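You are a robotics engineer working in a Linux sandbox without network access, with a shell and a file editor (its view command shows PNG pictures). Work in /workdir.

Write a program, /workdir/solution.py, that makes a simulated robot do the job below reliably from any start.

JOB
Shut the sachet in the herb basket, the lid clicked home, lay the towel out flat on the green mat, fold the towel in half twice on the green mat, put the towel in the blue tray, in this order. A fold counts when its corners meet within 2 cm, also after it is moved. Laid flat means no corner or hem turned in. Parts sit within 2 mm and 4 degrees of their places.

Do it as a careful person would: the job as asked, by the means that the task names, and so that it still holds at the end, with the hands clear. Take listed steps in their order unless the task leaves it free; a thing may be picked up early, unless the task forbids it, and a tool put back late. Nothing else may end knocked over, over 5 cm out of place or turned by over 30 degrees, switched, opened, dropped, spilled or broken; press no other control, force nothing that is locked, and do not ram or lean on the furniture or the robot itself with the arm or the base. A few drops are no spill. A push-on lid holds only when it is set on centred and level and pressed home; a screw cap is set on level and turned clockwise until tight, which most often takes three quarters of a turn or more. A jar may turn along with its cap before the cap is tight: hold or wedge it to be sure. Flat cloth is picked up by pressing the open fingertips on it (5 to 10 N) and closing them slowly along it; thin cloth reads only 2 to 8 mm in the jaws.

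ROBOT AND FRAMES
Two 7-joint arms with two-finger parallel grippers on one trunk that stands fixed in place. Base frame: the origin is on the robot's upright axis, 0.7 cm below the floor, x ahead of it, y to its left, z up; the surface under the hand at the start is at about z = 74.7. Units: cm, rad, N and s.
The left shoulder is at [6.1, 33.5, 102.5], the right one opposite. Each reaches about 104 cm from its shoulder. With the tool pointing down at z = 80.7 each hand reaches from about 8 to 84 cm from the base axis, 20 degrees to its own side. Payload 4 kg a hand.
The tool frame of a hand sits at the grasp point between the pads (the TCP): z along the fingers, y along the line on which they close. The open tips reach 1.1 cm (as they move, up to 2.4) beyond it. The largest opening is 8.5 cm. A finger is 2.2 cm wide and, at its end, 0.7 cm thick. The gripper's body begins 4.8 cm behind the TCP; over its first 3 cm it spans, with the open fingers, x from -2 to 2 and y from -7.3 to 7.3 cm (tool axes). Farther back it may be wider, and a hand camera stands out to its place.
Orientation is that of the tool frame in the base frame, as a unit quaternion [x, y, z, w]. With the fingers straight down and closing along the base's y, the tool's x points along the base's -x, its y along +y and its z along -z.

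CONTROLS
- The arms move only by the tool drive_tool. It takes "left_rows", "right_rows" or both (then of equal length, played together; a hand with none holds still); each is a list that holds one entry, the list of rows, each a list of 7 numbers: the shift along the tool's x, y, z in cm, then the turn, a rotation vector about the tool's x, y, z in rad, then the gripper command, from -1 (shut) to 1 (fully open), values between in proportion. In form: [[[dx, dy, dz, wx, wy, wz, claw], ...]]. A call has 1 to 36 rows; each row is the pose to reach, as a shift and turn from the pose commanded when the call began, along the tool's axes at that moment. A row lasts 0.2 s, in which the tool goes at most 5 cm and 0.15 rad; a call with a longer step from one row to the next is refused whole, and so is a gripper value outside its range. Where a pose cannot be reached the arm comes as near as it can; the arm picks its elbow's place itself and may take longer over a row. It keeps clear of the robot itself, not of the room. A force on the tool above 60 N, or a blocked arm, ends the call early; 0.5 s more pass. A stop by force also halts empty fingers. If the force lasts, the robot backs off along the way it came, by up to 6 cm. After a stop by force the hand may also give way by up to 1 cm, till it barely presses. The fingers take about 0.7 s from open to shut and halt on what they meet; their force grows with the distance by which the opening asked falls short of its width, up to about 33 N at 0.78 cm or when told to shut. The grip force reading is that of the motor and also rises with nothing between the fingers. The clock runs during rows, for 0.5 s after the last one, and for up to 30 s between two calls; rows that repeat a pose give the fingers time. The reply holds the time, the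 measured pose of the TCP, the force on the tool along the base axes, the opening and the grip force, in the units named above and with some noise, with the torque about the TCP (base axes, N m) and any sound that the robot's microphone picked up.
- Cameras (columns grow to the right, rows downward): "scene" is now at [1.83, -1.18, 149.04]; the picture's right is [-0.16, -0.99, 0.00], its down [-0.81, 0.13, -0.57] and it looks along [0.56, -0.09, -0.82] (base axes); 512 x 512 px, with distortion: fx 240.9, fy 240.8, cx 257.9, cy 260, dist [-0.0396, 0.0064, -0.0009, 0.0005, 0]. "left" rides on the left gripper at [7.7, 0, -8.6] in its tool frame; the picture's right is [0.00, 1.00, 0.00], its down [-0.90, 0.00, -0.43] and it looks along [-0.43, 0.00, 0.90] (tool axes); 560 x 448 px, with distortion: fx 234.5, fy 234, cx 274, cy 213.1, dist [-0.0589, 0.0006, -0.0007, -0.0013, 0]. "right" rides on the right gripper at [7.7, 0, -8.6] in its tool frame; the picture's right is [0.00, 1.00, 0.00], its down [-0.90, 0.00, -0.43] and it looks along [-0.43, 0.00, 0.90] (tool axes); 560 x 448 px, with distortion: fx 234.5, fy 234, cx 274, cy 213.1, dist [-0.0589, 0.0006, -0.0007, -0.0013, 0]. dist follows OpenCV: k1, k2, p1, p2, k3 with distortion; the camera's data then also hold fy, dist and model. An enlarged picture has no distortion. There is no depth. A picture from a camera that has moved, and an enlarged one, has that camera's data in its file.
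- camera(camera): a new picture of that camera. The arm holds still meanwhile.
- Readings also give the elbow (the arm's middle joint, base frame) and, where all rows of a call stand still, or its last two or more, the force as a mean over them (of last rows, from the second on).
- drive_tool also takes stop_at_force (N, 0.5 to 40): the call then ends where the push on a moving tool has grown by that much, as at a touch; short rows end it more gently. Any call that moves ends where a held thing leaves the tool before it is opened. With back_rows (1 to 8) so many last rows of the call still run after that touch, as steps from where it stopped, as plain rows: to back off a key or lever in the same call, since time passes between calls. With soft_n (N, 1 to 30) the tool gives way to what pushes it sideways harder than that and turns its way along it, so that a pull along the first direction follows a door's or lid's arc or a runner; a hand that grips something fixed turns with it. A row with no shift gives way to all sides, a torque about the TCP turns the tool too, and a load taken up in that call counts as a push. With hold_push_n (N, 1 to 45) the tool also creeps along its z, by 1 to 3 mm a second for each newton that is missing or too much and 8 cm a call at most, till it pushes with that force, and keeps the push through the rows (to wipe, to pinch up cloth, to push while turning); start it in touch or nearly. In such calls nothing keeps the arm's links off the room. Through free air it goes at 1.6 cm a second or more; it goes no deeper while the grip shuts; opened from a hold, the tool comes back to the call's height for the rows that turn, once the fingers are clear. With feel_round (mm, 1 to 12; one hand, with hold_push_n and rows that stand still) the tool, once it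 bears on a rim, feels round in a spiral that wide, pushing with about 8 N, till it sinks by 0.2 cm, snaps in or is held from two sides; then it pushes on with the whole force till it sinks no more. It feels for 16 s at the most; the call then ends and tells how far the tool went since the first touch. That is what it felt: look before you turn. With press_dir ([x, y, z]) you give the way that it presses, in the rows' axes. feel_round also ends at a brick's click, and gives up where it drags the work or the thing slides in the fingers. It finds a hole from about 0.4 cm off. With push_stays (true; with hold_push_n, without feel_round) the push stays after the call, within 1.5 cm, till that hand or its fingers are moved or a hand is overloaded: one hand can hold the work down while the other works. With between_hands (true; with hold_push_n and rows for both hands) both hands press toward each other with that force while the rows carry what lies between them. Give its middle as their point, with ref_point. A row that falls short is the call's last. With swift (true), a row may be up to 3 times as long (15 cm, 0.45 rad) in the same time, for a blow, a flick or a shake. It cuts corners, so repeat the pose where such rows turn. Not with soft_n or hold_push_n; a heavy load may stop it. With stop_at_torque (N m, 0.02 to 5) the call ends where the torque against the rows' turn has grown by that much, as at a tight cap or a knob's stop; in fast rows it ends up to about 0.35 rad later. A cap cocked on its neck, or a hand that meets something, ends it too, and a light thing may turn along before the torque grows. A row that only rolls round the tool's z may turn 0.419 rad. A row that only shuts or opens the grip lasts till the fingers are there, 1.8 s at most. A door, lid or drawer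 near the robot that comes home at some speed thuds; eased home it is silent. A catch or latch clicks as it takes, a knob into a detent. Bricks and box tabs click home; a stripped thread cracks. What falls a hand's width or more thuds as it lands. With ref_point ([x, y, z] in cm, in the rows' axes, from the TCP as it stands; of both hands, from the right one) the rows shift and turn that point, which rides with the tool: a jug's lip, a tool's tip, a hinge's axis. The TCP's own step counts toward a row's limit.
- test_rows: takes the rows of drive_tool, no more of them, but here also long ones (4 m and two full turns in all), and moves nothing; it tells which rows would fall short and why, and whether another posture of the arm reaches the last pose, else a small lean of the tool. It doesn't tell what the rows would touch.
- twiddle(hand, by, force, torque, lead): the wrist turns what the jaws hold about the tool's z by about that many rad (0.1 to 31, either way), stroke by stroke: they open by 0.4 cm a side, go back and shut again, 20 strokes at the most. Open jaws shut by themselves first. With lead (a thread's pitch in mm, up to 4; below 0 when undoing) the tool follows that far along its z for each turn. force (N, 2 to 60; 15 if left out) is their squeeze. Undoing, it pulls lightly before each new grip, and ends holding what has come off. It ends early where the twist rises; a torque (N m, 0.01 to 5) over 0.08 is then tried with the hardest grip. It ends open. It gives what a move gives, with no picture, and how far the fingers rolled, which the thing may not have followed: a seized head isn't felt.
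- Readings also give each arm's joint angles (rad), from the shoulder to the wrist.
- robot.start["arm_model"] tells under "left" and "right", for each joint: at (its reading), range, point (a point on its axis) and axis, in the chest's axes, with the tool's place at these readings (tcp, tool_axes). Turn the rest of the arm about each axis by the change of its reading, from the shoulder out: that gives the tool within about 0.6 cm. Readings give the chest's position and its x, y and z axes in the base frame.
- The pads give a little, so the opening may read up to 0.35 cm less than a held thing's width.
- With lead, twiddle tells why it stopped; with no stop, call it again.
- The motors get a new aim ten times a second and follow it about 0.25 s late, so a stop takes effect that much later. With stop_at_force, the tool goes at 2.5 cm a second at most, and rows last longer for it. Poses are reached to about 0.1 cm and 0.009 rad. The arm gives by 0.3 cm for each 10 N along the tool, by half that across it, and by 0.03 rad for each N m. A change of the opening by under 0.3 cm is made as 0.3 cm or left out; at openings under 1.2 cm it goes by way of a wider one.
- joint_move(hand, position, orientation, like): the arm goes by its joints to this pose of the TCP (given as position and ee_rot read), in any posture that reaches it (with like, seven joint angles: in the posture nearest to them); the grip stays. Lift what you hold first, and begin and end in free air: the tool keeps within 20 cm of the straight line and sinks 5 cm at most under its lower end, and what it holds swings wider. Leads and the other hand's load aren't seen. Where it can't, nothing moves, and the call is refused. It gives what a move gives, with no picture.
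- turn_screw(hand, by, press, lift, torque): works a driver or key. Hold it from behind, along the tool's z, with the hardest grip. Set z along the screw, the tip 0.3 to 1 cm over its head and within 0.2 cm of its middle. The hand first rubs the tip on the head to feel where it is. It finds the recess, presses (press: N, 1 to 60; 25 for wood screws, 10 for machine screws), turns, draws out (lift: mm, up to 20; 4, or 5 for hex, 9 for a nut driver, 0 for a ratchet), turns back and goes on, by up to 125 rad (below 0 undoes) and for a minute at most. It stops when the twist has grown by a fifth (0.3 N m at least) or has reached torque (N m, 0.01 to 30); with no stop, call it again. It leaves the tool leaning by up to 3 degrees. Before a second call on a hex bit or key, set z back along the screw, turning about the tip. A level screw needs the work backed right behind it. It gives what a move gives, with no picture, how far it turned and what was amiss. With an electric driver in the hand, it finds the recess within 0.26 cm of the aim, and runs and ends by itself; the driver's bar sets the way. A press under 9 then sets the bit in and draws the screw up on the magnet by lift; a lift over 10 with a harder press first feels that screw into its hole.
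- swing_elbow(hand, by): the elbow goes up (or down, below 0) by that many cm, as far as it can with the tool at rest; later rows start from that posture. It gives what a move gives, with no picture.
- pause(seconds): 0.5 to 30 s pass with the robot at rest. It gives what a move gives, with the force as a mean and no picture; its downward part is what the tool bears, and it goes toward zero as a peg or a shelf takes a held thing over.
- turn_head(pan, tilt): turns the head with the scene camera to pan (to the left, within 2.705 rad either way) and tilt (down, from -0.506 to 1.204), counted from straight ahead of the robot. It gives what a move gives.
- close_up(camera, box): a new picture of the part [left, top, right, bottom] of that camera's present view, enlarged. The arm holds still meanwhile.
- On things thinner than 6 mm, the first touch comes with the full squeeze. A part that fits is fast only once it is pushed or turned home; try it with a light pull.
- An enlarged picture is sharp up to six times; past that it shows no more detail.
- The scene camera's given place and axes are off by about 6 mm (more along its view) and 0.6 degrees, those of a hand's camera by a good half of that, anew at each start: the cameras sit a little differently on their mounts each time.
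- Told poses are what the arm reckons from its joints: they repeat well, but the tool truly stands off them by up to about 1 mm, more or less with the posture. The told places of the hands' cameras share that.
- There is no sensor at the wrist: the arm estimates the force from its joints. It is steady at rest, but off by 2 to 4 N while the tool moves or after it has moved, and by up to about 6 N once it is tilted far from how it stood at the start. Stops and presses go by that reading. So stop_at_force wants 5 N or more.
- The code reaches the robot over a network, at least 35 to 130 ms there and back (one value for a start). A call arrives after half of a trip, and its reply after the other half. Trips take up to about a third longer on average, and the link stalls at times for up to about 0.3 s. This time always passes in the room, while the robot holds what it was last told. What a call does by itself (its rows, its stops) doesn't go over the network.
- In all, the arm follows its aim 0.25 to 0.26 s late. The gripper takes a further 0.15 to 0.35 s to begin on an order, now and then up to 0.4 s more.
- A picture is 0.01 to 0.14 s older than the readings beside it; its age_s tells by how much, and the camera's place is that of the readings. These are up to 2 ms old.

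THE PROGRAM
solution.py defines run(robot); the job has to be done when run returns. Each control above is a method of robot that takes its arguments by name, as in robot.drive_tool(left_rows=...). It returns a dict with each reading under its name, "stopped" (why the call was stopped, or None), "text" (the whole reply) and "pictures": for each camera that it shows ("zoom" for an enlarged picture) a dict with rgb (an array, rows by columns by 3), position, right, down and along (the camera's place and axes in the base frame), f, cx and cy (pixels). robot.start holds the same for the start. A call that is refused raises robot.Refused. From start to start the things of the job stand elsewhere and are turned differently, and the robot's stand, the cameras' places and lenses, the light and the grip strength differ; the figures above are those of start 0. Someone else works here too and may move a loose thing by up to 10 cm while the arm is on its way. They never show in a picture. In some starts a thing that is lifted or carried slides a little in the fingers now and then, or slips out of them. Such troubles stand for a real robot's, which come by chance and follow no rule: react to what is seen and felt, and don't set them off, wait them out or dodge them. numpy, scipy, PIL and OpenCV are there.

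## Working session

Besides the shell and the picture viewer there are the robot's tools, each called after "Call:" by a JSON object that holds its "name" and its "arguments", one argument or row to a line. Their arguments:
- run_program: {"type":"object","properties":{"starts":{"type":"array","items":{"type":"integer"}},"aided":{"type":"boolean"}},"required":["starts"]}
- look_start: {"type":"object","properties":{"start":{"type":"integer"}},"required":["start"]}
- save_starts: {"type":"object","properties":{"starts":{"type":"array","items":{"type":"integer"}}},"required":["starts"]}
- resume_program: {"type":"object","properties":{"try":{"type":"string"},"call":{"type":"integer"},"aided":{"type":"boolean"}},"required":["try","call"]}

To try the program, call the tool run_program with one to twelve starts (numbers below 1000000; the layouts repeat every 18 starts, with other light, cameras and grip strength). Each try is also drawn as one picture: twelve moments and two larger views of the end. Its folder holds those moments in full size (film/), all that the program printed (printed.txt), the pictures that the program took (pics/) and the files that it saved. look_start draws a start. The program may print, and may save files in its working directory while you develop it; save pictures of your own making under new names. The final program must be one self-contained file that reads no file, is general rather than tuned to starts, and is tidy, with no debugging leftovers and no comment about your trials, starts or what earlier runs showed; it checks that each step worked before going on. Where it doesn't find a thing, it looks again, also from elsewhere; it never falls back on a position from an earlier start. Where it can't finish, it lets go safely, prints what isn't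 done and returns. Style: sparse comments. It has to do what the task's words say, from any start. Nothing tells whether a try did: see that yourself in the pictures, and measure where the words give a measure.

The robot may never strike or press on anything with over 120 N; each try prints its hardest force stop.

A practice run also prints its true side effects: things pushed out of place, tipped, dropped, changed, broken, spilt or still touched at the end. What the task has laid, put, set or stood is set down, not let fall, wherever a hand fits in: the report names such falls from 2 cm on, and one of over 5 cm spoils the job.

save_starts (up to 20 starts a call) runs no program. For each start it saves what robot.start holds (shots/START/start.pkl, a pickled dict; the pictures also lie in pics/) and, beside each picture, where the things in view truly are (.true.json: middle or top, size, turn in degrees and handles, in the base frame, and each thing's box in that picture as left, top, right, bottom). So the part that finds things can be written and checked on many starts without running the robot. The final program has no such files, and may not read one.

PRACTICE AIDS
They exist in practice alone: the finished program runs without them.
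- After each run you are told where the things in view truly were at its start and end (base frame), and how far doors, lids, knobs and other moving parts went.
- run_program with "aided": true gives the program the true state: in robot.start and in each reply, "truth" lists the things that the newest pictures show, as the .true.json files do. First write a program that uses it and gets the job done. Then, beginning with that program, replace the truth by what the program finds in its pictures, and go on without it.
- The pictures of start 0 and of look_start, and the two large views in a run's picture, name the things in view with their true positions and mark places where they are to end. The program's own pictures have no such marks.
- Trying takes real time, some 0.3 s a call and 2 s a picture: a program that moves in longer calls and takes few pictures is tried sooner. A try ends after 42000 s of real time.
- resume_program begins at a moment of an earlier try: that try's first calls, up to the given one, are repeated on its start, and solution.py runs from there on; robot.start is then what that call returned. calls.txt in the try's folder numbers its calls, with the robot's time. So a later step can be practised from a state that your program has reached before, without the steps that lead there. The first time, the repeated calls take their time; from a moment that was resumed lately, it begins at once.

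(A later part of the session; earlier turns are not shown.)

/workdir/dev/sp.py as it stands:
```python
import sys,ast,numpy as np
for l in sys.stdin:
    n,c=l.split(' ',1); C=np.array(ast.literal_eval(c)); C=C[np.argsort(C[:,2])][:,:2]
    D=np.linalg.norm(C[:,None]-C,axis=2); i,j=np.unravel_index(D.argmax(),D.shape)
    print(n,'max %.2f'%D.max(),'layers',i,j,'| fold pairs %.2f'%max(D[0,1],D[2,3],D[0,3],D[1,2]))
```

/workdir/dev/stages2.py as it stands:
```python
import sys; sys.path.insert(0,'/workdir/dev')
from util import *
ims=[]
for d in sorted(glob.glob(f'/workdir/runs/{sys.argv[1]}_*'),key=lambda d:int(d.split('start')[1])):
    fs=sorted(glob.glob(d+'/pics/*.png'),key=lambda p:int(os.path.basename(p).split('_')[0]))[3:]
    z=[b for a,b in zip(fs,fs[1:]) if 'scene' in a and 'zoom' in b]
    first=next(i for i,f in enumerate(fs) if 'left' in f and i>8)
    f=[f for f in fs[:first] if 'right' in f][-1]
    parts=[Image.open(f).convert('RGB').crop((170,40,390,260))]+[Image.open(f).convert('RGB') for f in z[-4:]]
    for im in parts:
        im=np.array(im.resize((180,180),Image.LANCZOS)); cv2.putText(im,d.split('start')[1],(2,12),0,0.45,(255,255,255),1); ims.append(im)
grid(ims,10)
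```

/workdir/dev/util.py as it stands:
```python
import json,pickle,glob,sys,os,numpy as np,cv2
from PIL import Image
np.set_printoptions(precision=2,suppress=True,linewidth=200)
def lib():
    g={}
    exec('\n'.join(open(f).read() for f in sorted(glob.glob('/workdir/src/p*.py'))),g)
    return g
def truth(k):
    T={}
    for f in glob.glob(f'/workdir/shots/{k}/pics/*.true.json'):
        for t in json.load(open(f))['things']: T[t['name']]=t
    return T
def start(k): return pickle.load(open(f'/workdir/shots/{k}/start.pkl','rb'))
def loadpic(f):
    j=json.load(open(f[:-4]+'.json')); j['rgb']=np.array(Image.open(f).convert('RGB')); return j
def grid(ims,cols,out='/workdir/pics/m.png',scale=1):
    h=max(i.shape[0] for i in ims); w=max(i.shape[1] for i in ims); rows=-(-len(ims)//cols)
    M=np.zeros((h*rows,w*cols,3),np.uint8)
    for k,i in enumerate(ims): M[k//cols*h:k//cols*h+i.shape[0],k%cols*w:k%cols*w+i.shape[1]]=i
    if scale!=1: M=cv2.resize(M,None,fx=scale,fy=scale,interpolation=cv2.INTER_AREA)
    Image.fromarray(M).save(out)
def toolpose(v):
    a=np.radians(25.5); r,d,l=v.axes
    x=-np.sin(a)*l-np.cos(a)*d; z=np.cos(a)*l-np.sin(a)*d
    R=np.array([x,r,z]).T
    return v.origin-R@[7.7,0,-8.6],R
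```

Call:
{"name": "run_program", "arguments": {
  "starts": [2014,4000,4001,4002,4003,4004,4005,4006,4007,4008,4009,4010]
}}

```text
start 2014: the program ran to its end; ended at 351 s after 202 calls; force stops 0; side effects: none; picture: runs/084_start2014/film.png
truly, at the start (base frame, cm): herb sachet middle [72.4, -42.7, 75.3], turned -99.0 degrees; basket lid middle [73.4, -34.9, 75.0], turned -99.0 degrees; towel middle [41.6, 22.2, 75.5], its own corners [[52.9, 23.0, 74.1], [48.4, 14.9, 73.6], [45.6, 15.9, 75.2], [39.1, 34.5, 73.9]], 26% lying open; green mat top [68.4, -7.0, 73.3], turned -81.0 degrees; return tray top [59.6, -40.4, 73.7], turned -99.0 degrees; blue tray middle [59.6, -40.4, 75.0], turned -99.0 degrees
truly, at the end (base frame, cm): basket lid middle [71.6, -50.1, 78.6], turned -99.0 degrees; towel middle [56.1, -37.8, 74.8], its own corners [[63.7, -46.3, 76.4], [64.7, -46.0, 75.0], [64.6, -46.1, 74.0], [63.1, -45.7, 73.9]], 26% lying open; green mat top [68.4, -7.0, 73.3], turned -81.0 degrees; return tray top [59.6, -40.4, 73.7], turned -99.0 degrees; blue tray middle [59.6, -40.4, 75.0], turned -99.0 degrees

start 4000: the program ran to its end; ended at 777 s after 404 calls; force stops 0; side effects: none; picture: runs/084_start4000/film.png
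truly, at the start (base frame, cm): herb sachet middle [60.4, -33.5, 75.5], turned -103.0 degrees; basket lid middle [62.0, -25.9, 75.2], turned -103.0 degrees; towel middle [59.0, 21.9, 75.8], its own corners [[70.1, 23.7, 75.8], [65.2, 14.4, 73.8], [65.2, 15.7, 74.3], [53.0, 33.9, 73.8]], 25% lying open; green mat top [71.5, -8.1, 73.5], turned -103.0 degrees; return tray top [47.8, -30.3, 73.9], turned -103.0 degrees; blue tray middle [47.8, -30.3, 75.2], turned -103.0 degrees; herb basket middle [58.9, -40.8, 76.1], turned -103.0 degrees
truly, at the end (base frame, cm): basket lid middle [59.1, -40.9, 78.9], turned -103.0 degrees; towel middle [44.0, -27.9, 75.2], its own corners [[50.4, -36.5, 74.2], [52.1, -36.3, 74.2], [52.0, -36.5, 75.0], [51.4, -37.1, 75.9]], 25% lying open; green mat top [71.5, -8.1, 73.5], turned -103.0 degrees; return tray top [47.8, -30.4, 73.9], turned -103.0 degrees; blue tray middle [47.8, -30.4, 75.2], turned -103.0 degrees; herb basket middle [59.1, -40.9, 76.1], turned -103.0 degrees; knurled nut middle [50.7, -78.8, 82.6], turned -103.0 degrees; pump head middle [49.7, -82.9, 80.3], turned -103.0 degrees; knurled nut middle [49.9, -85.6, 82.6], turned -103.0 degrees
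the towel isn't in the fingers; trying again
the towel isn't in the fingers; trying again
the towel isn't in the fingers; trying again
a move ended early: stopped in row 9 (left hand): the held thing left the tool; the commanded pose is now the measured one; trying again

start 4001: the program ran to its end; ended at 626 s after 362 calls; force stops 0; side effects: none; picture: runs/084_start4001/film.png
truly, at the start (base frame, cm): herb sachet middle [65.0, -36.1, 75.5], turned -7.0 degrees; basket lid middle [57.3, -35.3, 75.3], turned -7.0 degrees; towel middle [41.6, 4.1, 75.8], its own corners [[51.3, 8.1, 74.5], [48.9, -1.1, 73.8], [48.0, 0.7, 76.6], [35.2, 16.4, 74.2]], 24% lying open; green mat top [70.6, -17.7, 73.5], turned -76.0 degrees; return tray top [63.2, -48.9, 73.9], turned -7.0 degrees; blue tray middle [63.2, -48.9, 75.3], turned -7.0 degrees; herb basket middle [72.4, -36.8, 76.1], turned -7.0 degrees
truly, at the end (base frame, cm): basket lid middle [72.3, -36.4, 78.9], turned -4.0 degrees; towel middle [58.9, -50.6, 75.1], its own corners [[51.1, -60.0, 75.0], [51.4, -58.7, 76.3], [51.0, -58.8, 74.2], [51.1, -59.3, 74.7]], 26% lying open; green mat top [70.6, -17.7, 73.5], turned -76.0 degrees; return tray top [63.2, -48.9, 73.9], turned -7.0 degrees; blue tray middle [63.2, -48.9, 75.3], turned -7.0 degrees
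the towel's corners don't meet; trying again
the towel's corners don't meet; trying again

start 4002: the program ran to its end; ended at 1362 s after 678 calls; force stops 0; side effects: none; picture: runs/084_start4002/film.png
truly, at the start (base frame, cm): herb sachet middle [46.9, -44.9, 77.0], turned 143.0 degrees; basket lid middle [53.3, -49.4, 76.7], turned 143.0 degrees; towel middle [44.7, 14.6, 77.1], its own corners [[56.0, 16.6, 75.3], [50.7, 7.1, 75.3], [49.8, 9.5, 78.3], [41.0, 28.4, 75.3]], 27% lying open; green mat top [67.0, -8.7, 75.0], turned -84.0 degrees; return tray top [54.8, -34.6, 75.4], turned 143.0 degrees; herb basket middle [40.8, -40.6, 77.6], turned 143.0 degrees; blue tray middle [54.8, -34.6, 76.7], turned 143.0 degrees
truly, at the end (base frame, cm): basket lid middle [41.0, -40.9, 80.3], turned 142.0 degrees; towel middle [58.8, -32.7, 76.6], its own corners [[48.1, -35.7, 78.2], [47.4, -36.6, 76.3], [47.4, -36.2, 75.8], [47.9, -35.2, 75.6]], 27% lying open; green mat top [67.0, -8.7, 75.0], turned -84.0 degrees; return tray top [54.9, -34.6, 75.4], turned 143.0 degrees; herb basket middle [41.0, -40.9, 77.6], turned 139.0 degrees; blue tray middle [54.9, -34.6, 76.7], turned 143.0 degrees
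the lid didn't click; trying again
a move ended early: out of reach; trying again
the towel's corners don't meet; trying again

start 4003: the program ran to its end; ended at 445 s after 246 calls; force stops 0; side effects: none; picture: runs/084_start4003/film.png
truly, at the start (base frame, cm): herb sachet middle [67.3, -38.3, 77.0], turned -97.0 degrees; basket lid middle [68.0, -30.5, 76.7], turned -97.0 degrees; towel middle [52.1, 21.5, 77.2], its own corners [[63.2, 23.1, 75.3], [58.0, 14.1, 75.3], [57.4, 16.6, 79.9], [47.1, 34.4, 75.3]], 26% lying open; green mat top [67.0, -8.7, 75.0], turned -85.0 degrees; return tray top [54.4, -36.5, 75.4], turned -97.0 degrees; blue tray middle [54.4, -36.5, 76.7], turned -97.0 degrees
truly, at the end (base frame, cm): basket lid middle [66.8, -45.7, 80.3], turned -96.0 degrees; towel middle [51.7, -34.0, 76.6], its own corners [[59.9, -41.2, 75.7], [61.1, -40.9, 75.8], [60.7, -41.3, 76.4], [60.3, -41.8, 77.2]], 27% lying open; green mat top [67.0, -8.7, 75.0], turned -85.0 degrees; return tray top [54.4, -36.5, 75.4], turned -97.0 degrees; blue tray middle [54.4, -36.5, 76.7], turned -97.0 degrees; herb basket middle [66.8, -45.7, 77.6], turned -96.0 degrees
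a move ended early: stopped in row 8 (left hand): the held thing left the tool; the commanded pose is now the measured one; trying again

start 4004: the program ran to its end; ended at 503 s after 273 calls; force stops 0; side effects: none; picture: runs/084_start4004/film.png
truly, at the start (base frame, cm): herb sachet middle [67.6, -42.3, 75.1], turned -80.0 degrees; basket lid middle [66.0, -34.7, 74.8], turned -80.0 degrees; towel middle [49.1, 15.5, 75.2], its own corners [[60.3, 15.7, 73.8], [55.6, 8.0, 73.4], [52.5, 8.4, 75.8], [45.9, 29.6, 73.4]], 27% lying open; green mat top [67.6, -14.5, 73.1], turned -80.0 degrees; return tray top [54.8, -44.3, 73.5], turned -80.0 degrees; blue tray middle [54.8, -44.3, 74.8], turned -80.0 degrees; herb basket middle [69.2, -49.5, 75.7], turned -80.0 degrees
truly, at the end (base frame, cm): basket lid middle [69.4, -49.6, 78.4], turned -80.0 degrees; towel middle [51.3, -41.2, 74.7], its own corners [[41.2, -35.9, 73.8], [40.4, -36.7, 74.0], [40.5, -36.5, 74.7], [40.7, -36.5, 75.4]], 26% lying open; green mat top [67.6, -14.5, 73.1], turned -80.0 degrees; return tray top [54.8, -44.4, 73.5], turned -80.0 degrees; blue tray middle [54.8, -44.4, 74.8], turned -80.0 degrees

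start 4005: the program ran to its end; ended at 345 s after 211 calls; force stops 0; side effects: none; picture: runs/084_start4005/film.png
truly, at the start (base frame, cm): herb sachet middle [56.3, -37.8, 76.3], turned -93.0 degrees; basket lid middle [56.5, -30.0, 76.1], turned -93.0 degrees; towel middle [41.2, 14.7, 76.5], its own corners [[52.4, 13.2, 74.6], [46.4, 6.3, 74.6], [44.7, 8.3, 76.8], [40.6, 27.6, 74.6]], 26% lying open; green mat top [62.9, -10.9, 74.3], turned -93.0 degrees; return tray top [43.3, -36.7, 74.7], turned -93.0 degrees; herb basket middle [56.0, -45.2, 76.9], turned -93.0 degrees; blue tray middle [43.3, -36.7, 76.1], turned -93.0 degrees
truly, at the end (base frame, cm): basket lid middle [56.1, -45.3, 79.7], turned -92.0 degrees; towel middle [40.1, -34.3, 75.9], its own corners [[49.2, -41.8, 76.8], [49.3, -41.9, 75.4], [49.5, -41.2, 75.1], [48.2, -41.0, 75.0]], 26% lying open; green mat top [62.9, -10.9, 74.3], turned -93.0 degrees; return tray top [43.3, -36.7, 74.7], turned -93.0 degrees; blue tray middle [43.3, -36.7, 76.1], turned -93.0 degrees; herb basket middle [56.1, -45.3, 76.9], turned -93.0 degrees
the lid isn't in the fingers; trying again

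start 4006: the program ran to its end; ended at 418 s after 230 calls; force stops 0; side effects: none; picture: runs/084_start4006/film.png
truly, at the start (base frame, cm): herb sachet middle [68.1, -17.1, 75.5], turned -79.0 degrees; basket lid middle [66.4, -9.5, 75.3], turned -79.0 degrees; towel middle [49.7, 31.7, 75.7], its own corners [[61.1, 35.8, 73.8], [57.0, 25.4, 73.8], [54.9, 27.5, 75.6], [44.2, 45.5, 73.8]], 26% lying open; green mat top [67.7, 10.6, 73.5], turned -79.0 degrees; return tray top [55.3, -19.4, 73.9], turned -79.0 degrees; knurled nut middle [78.2, -62.3, 82.6], turned -79.0 degrees; pump head middle [79.0, -66.5, 80.3], turned -79.0 degrees; knurled nut middle [80.3, -68.8, 82.6], turned -79.0 degrees
truly, at the end (base frame, cm): basket lid middle [70.2, -24.2, 78.9], turned -78.0 degrees; towel middle [52.7, -15.9, 75.1], its own corners [[42.6, -11.5, 74.2], [41.3, -11.8, 74.6], [41.5, -12.2, 75.2], [41.6, -12.2, 76.0]], 25% lying open; green mat top [67.7, 10.6, 73.5], turned -79.0 degrees; return tray top [55.3, -19.4, 73.9], turned -79.0 degrees

start 4007: the program ran to its end; ended at 400 s after 230 calls; force stops 0; side effects: none; picture: runs/084_start4007/film.png
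truly, at the start (base frame, cm): herb sachet middle [51.7, -45.1, 76.9], turned -167.0 degrees; basket lid middle [59.3, -43.2, 76.7], turned -167.0 degrees; towel middle [46.3, 14.5, 77.2], its own corners [[56.4, 17.2, 77.1], [52.5, 8.0, 75.2], [53.3, 10.6, 76.1], [37.1, 27.1, 75.2]], 24% lying open; green mat top [61.7, -6.3, 75.0], turned -86.0 degrees; return tray top [49.1, -32.3, 75.3], turned -167.0 degrees; blue tray middle [49.1, -32.3, 76.7], turned -167.0 degrees; herb basket middle [44.5, -46.9, 77.5], turned -167.0 degrees
truly, at the end (base frame, cm): basket lid middle [44.9, -46.9, 80.3], turned -167.0 degrees; towel middle [49.6, -27.7, 76.5], its own corners [[46.8, -39.1, 76.5], [47.1, -38.7, 77.5], [46.0, -38.1, 75.6], [46.2, -39.2, 75.7]], 26% lying open; green mat top [61.7, -6.3, 75.0], turned -86.0 degrees; return tray top [49.1, -32.3, 75.3], turned -167.0 degrees; herb basket middle [44.9, -46.9, 77.5], turned -167.0 degrees; blue tray middle [49.1, -32.3, 76.7], turned -167.0 degrees

start 4008: the program ran to its end; ended at 1346 s after 746 calls; force stops 0; side effects: none; picture: runs/084_start4008/film.png
truly, at the start (base frame, cm): herb sachet middle [56.0, -35.4, 75.3], turned -88.0 degrees; basket lid middle [55.5, -27.6, 75.1], turned -88.0 degrees; towel middle [43.5, 17.4, 75.5], its own corners [[55.0, 16.8, 73.6], [48.9, 9.2, 73.6], [47.0, 11.0, 75.7], [42.7, 30.1, 73.6]], 27% lying open; green mat top [60.1, -7.9, 73.3], turned -88.0 degrees; return tray top [43.0, -35.5, 73.7], turned -88.0 degrees; blue tray middle [43.0, -35.5, 75.1], turned -88.0 degrees; herb basket middle [56.5, -42.7, 75.9], turned -88.0 degrees
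truly, at the end (base frame, cm): basket lid middle [56.6, -42.8, 78.7], turned -88.0 degrees; towel middle [38.9, -33.3, 74.9], its own corners [[48.9, -39.4, 75.0], [48.5, -39.9, 75.7], [47.8, -39.1, 74.0], [49.0, -39.1, 74.1]], 26% lying open; green mat top [60.1, -7.9, 73.3], turned -88.0 degrees; return tray top [43.0, -35.5, 73.7], turned -88.0 degrees; blue tray middle [43.0, -35.5, 75.1], turned -88.0 degrees; herb basket middle [56.6, -42.8, 75.9], turned -88.0 degrees
the towel's corners don't meet; trying again
the towel's corners don't meet; trying again
the towel's corners don't meet; trying again
the towel's corners don't meet; trying again
the towel isn't in the fingers; trying again

start 4009: the program ran to its end; ended at 346 s after 212 calls; force stops 0; side effects: none; picture: runs/084_start4009/film.png
truly, at the start (base frame, cm): herb sachet middle [68.4, -33.6, 75.7], turned -80.0 degrees; basket lid middle [66.8, -26.0, 75.5], turned -80.0 degrees; towel middle [50.2, 15.4, 75.8], its own corners [[62.0, 16.5, 74.0], [57.1, 8.3, 74.0], [53.9, 9.2, 75.3], [47.0, 27.8, 74.0]], 28% lying open; green mat top [68.5, -5.8, 73.7], turned -80.0 degrees; return tray top [55.6, -35.6, 74.1], turned -80.0 degrees
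truly, at the end (base frame, cm): basket lid middle [70.3, -40.9, 79.1], turned -80.0 degrees; towel middle [52.6, -32.6, 75.4], its own corners [[42.3, -27.0, 76.5], [42.1, -27.1, 75.5], [43.0, -26.4, 74.8], [43.4, -27.4, 74.4]], 26% lying open; green mat top [68.5, -5.8, 73.7], turned -80.0 degrees; return tray top [55.6, -35.6, 74.1], turned -80.0 degrees; blue tray middle [55.6, -35.6, 75.5], turned -80.0 degrees

start 4010: the program ran to its end; ended at 456 s after 254 calls; force stops 0; side effects: none; picture: runs/084_start4010/film.png
truly, at the start (base frame, cm): herb sachet middle [60.2, -30.2, 75.2], turned -85.0 degrees; basket lid middle [59.3, -22.4, 74.9], turned -85.0 degrees; towel middle [38.9, 26.6, 75.4], its own corners [[48.9, 31.5, 76.6], [45.5, 20.4, 73.5], [45.3, 23.4, 74.9], [30.2, 37.5, 73.6]], 26% lying open; green mat top [62.9, -2.5, 73.2], turned -85.0 degrees; return tray top [47.2, -31.0, 73.6], turned -85.0 degrees; blue tray middle [47.2, -31.0, 74.9], turned -85.0 degrees; herb basket middle [61.0, -37.5, 75.8], turned -85.0 degrees
truly, at the end (base frame, cm): basket lid middle [61.3, -37.5, 78.5], turned -86.0 degrees; towel middle [44.0, -27.5, 74.7], its own corners [[33.9, -22.2, 75.9], [33.7, -21.5, 74.7], [34.1, -21.2, 74.2], [34.8, -22.2, 73.8]], 26% lying open; green mat top [62.9, -2.5, 73.2], turned -85.0 degrees; return tray top [47.2, -31.0, 73.6], turned -85.0 degrees; blue tray middle [47.2, -31.0, 74.9], turned -85.0 degrees; herb basket middle [61.3, -37.5, 75.8], turned -85.0 degrees
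a move ended early: out of reach; trying again
```

```bash
cd /workdir; python3 dev/sp.py <<'EOF'
2014 [[63.7, -46.3, 76.4], [64.7, -46.0, 75.0], [64.6, -46.1, 74.0], [63.1, -45.7, 73.9]]
4000 [[50.4, -36.5, 74.2], [52.1, -36.3, 74.2], [52.0, -36.5, 75.0], [51.4, -37.1, 75.9]]
4001 [[51.1, -60.0, 75.0], [51.4, -58.7, 76.3], [51.0, -58.8, 74.2], [51.1, -59.3, 74.7]]
4002 [[48.1, -35.7, 78.2], [47.4, -36.6, 76.3], [47.4, -36.2, 75.8], [47.9, -35.2, 75.6]]
4003 [[59.9, -41.2, 75.7], [61.1, -40.9, 75.8], [60.7, -41.3, 76.4], [60.3, -41.8, 77.2]]
4004 [[41.2, -35.9, 73.8], [40.4, -36.7, 74.0], [40.5, -36.5, 74.7], [40.7, -36.5, 75.4]]
4005 [[49.2, -41.8, 76.8], [49.3, -41.9, 75.4], [49.5, -41.2, 75.1], [48.2, -41.0, 75.0]]
4006 [[42.6, -11.5, 74.2], [41.3, -11.8, 74.6], [41.5, -12.2, 75.2], [41.6, -12.2, 76.0]]
4007 [[46.8, -39.1, 76.5], [47.1, -38.7, 77.5], [46.0, -38.1, 75.6], [46.2, -39.2, 75.7]]
4008 [[48.9, -39.4, 75.0], [48.5, -39.9, 75.7], [47.8, -39.1, 74.0], [49.0, -39.1, 74.1]]
4009 [[42.3, -27.0, 76.5], [42.1, -27.1, 75.5], [43.0, -26.4, 74.8], [43.4, -27.4, 74.4]]
4010 [[33.9, -22.2, 75.9], [33.7, -21.5, 74.7], [34.1, -21.2, 74.2], [34.8, -22.2, 73.8]]
EOF
python3 dev/stages2.py 084
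```

```text
2014 max 1.63 layers 0 2 | fold pairs 1.55
4000 max 1.71 layers 0 1 | fold pairs 1.71
4001 max 1.33 layers 2 3 | fold pairs 1.33
4002 max 1.49 layers 0 2 | fold pairs 1.14
4003 max 1.24 layers 0 1 | fold pairs 1.24
4004 max 1.13 layers 0 1 | fold pairs 1.13
4005 max 1.42 layers 0 2 | fold pairs 1.32
4006 max 1.33 layers 0 1 | fold pairs 1.33
4007 max 1.28 layers 0 2 | fold pairs 1.25
4008 max 1.20 layers 0 1 | fold pairs 1.20
4009 max 1.33 layers 0 2 | fold pairs 1.17
4010 max 1.30 layers 0 2 | fold pairs 1.22
```

View /workdir/pics/m.png

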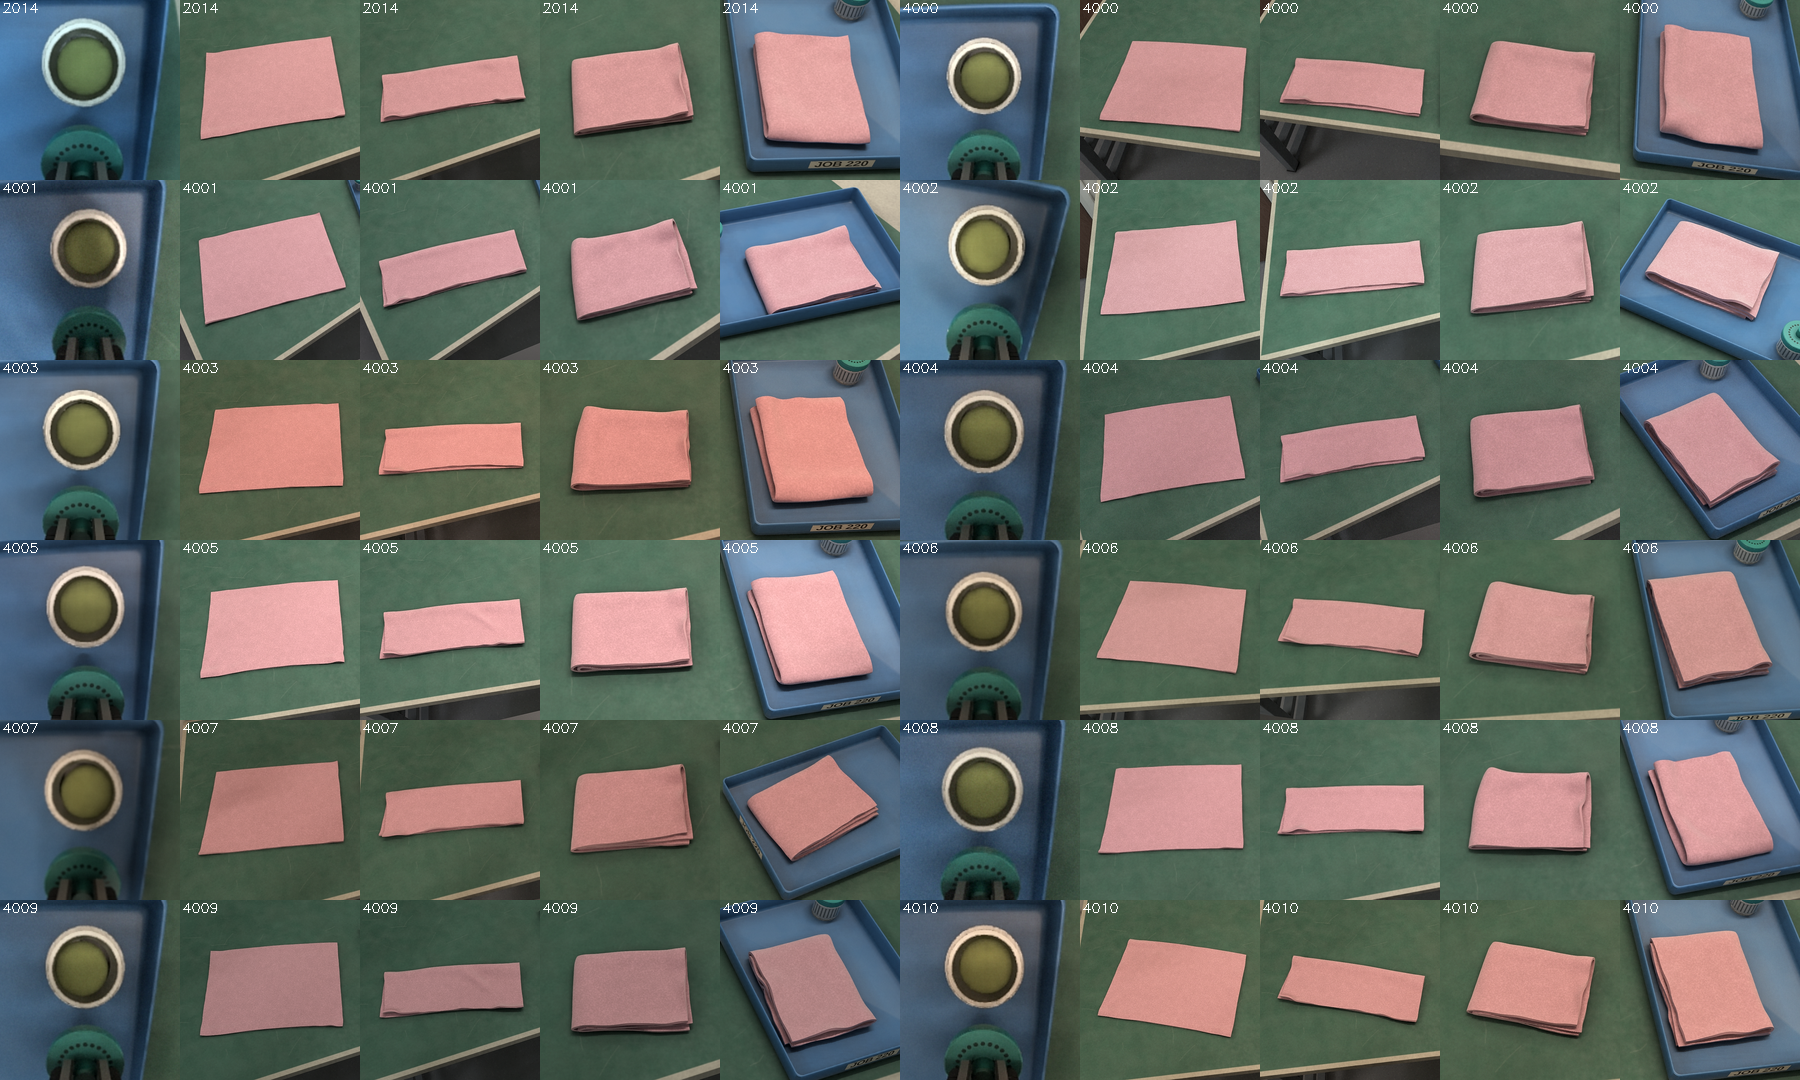

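```bash
cd /workdir; ls dev | tr '\n' ' '; echo; cat dev/util.py; cat runs/084_start4008/printed.txt; ls runs/084_start4008/pics | grep png | tr '\n' ' '
```

```text
_cal.py _p.py b1.py b2.py b3.py b4.py base0.py c1.py cast.py cast2.py checks.py corn.py corr.py cyc.py dbg.py det.py dry.py dry2.py ds.pkl ds.py dz.py dz2.py e1.py e10.py e11.py e12.py e13.py e14.py e15.py e16.py e17.py e18.py e19.py e2.py e3.py e4.py e5.py e6.py e7.py e8.py e9.py emp.py ends.py expo.py expo2.py f2.py fails.py feat.py fin.py final_v1.py final_v2.py final_v3.py final_v4.py final_v5.py final_v6.py final_v7.py gap.py gap2.py gap3.py hooks.py jt.py last.py lastz.py lay.py lint.py masks.py mc.py mk.sh mont.py mv.py nb.py nt.py outl.pkl pairs.py pick.py pinches.py reach.py rej.py rep.py res.sh s40.py seq.py shear.py show.sh sites.py slant.py sp.py src_ctx3 src_ctx4 src_ctx5 src_ctx6 src_ctx7a src_ctx8a src_longside src_v5 src_v6 src_v7 stages.py stages2.py sum.sh sum2.sh t1.py t10.py t11.py t12.py t13.py t14.py t2.py t3.py t4.py t5.py t6.py t7.py t8.py t9.py tail.py tg.py tl.py trays.py util.py v.py var.py wid.py z.py zs.py 
import json,pickle,glob,sys,os,numpy as np,cv2
from PIL import Image
np.set_printoptions(precision=2,suppress=True,linewidth=200)
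def lib():
    g={}
    exec('\n'.join(open(f).read() for f in sorted(glob.glob('/workdir/src/p*.py'))),g)
    return g
def truth(k):
    T={}
    for f in glob.glob(f'/workdir/shots/{k}/pics/*.true.json'):
        for t in json.load(open(f))['things']: T[t['name']]=t
    return T
def start(k): return pickle.load(open(f'/workdir/shots/{k}/start.pkl','rb'))
def loadpic(f):
    j=json.load(open(f[:-4]+'.json')); j['rgb']=np.array(Image.open(f).convert('RGB')); return j
def grid(ims,cols,out='/workdir/pics/m.png',scale=1):
    h=max(i.shape[0] for i in ims); w=max(i.shape[1] for i in ims); rows=-(-len(ims)//cols)
    M=np.zeros((h*rows,w*cols,3),np.uint8)
    for k,i in enumerate(ims): M[k//cols*h:k//cols*h+i.shape[0],k%cols*w:k%cols*w+i.shape[1]]=i
    if scale!=1: M=cv2.resize(M,None,fx=scale,fy=scale,interpolation=cv2.INTER_AREA)
    Image.fromarray(M).save(out)
def toolpose(v):
    a=np.radians(25.5); r,d,l=v.axes
    x=-np.sin(a)*l-np.cos(a)*d; z=np.cos(a)*l-np.sin(a)*d
    R=np.array([x,r,z]).T
    return v.origin-R@[7.7,0,-8.6],R
the towel's corners don't meet; trying again
the towel's corners don't meet; trying again
the towel's corners don't meet; trying again
the towel's corners don't meet; trying again
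the towel isn't in the fingers; trying again
000_left.png 000_right.png 000_scene.png 005_scene.png 010_left.png 011_zoom.png 014_scene.png 019_right.png 020_zoom.png 023_scene.png 024_zoom.png 026_right.png 028_right.png 036_right.png 043_right.png 046_right.png 053_right.png 063_scene.png 064_zoom.png 067_left.png 082_scene.png 083_zoom.png 086_left.png 100_scene.png 101_zoom.png 103_left.png 104_right.png 117_scene.png 118_zoom.png 120_left.png 121_right.png 134_scene.png 135_zoom.png 137_left.png 138_right.png 140_left.png 141_right.png 153_scene.png 154_zoom.png 156_left.png 157_right.png 159_left.png 160_zoom.png 162_left.png 163_zoom.png 165_left.png 166_zoom.png 168_right.png 169_zoom.png 172_right.png 173_zoom.png 175_right.png 176_zoom.png 189_scene.png 190_zoom.png 191_scene.png 193_right.png 195_right.png 203_right.png 204_zoom.png 206_right.png 207_zoom.png 209_right.png 210_zoom.png 212_right.png 224_scene.png 225_zoom.png 227_right.png 228_zoom.png 230_right.png 231_zoom.png 233_right.png 234_zoom.png 237_scene.png 238_zoom.png 249_scene.png 250_zoom.png 252_left.png 264_scene.png 265_zoom.png 267_left.png 279_scene.png 280_zoom.png 282_left.png 283_right.png 295_scene.png 296_zoom.png 298_left.png 299_right.png 301_left.png 302_right.png 304_left.png 305_right.png 317_scene.png 318_zoom.png 320_left.png 321_right.png 323_left.png 324_right.png 335_scene.png 336_zoom.png 338_left.png 339_right.png 341_left.png 342_zoom.png 344_left.png 345_zoom.png 347_left.png 348_zoom.png 350_right.png 351_zoom.png 353_right.png 354_zoom.png 356_right.png 357_zoom.png 369_scene.png 370_zoom.png 371_scene.png 373_right.png 375_right.png 382_right.png 383_zoom.png 385_right.png 386_zoom.png 388_right.png 389_zoom.png 393_scene.png 394_zoom.png 395_scene.png 397_right.png 399_right.png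 406_right.png 407_zoom.png 409_right.png 410_zoom.png 412_right.png 413_zoom.png 417_scene.png 418_zoom.png 420_left.png 431_scene.png 432_zoom.png 434_left.png 445_scene.png 446_zoom.png 448_left.png 449_right.png 460_scene.png 461_zoom.png 463_left.png 464_right.png 475_scene.png 476_zoom.png 478_left.png 479_right.png 481_left.png 482_right.png 492_scene.png 493_zoom.png 495_left.png 496_right.png 498_left.png 499_zoom.png 501_left.png 502_zoom.png 504_left.png 505_zoom.png 507_right.png 508_zoom.png 510_right.png 511_zoom.png 513_right.png 514_zoom.png 525_scene.png 526_zoom.png 527_scene.png 529_right.png 531_right.png 538_right.png 539_zoom.png 541_right.png 542_zoom.png 544_right.png 545_zoom.png 547_right.png 558_scene.png 559_zoom.png 561_right.png 562_zoom.png 564_right.png 565_zoom.png 567_right.png 568_zoom.png 571_scene.png 572_zoom.png 582_scene.png 583_zoom.png 585_left.png 596_scene.png 597_zoom.png 599_left.png 610_scene.png 611_zoom.png 613_left.png 614_right.png 622_scene.png 623_zoom.png 625_left.png 636_scene.png 637_zoom.png 639_left.png 640_right.png 651_scene.png 652_zoom.png 654_left.png 665_scene.png 666_zoom.png 668_left.png 669_right.png 680_scene.png 681_zoom.png 683_left.png 684_right.png 695_scene.png 696_zoom.png 698_left.png 699_right.png 701_left.png 702_right.png 712_scene.png 713_zoom.png 715_left.png 716_right.png 718_left.png 719_zoom.png 721_left.png 722_zoom.png 724_left.png 725_zoom.png 727_right.png 728_zoom.png 730_right.png 731_zoom.png 733_right.png 734_zoom.png 745_scene.png 746_zoom.png 747_scene.png 749_right.png 751_right.png 758_right.png 759_zoom.png 761_right.png 762_zoom.png 764_right.png 765_zoom.png 767_right.png 777_scene.png 778_zoom.png 780_right.png 781_zoom.png 783_right.png 784_zoom.png 786_right.png 787_zoom.png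 
```

```bash
cd /workdir; python3 - <<'EOF'
import sys; sys.path.insert(0,'dev')
from util import *
ims=[]
for n in (228,231,234,383,386,389,407,410,413,562,565,568):
    im=np.array(Image.open(f'runs/084_start4008/pics/{n}_zoom.png').convert('RGB')); im=cv2.resize(im,(300,240),interpolation=cv2.INTER_AREA); cv2.putText(im,str(n),(2,14),0,0.5,(255,255,255),1); ims.append(im)
grid(ims,6)
EOF
```

```text
(no output)
```

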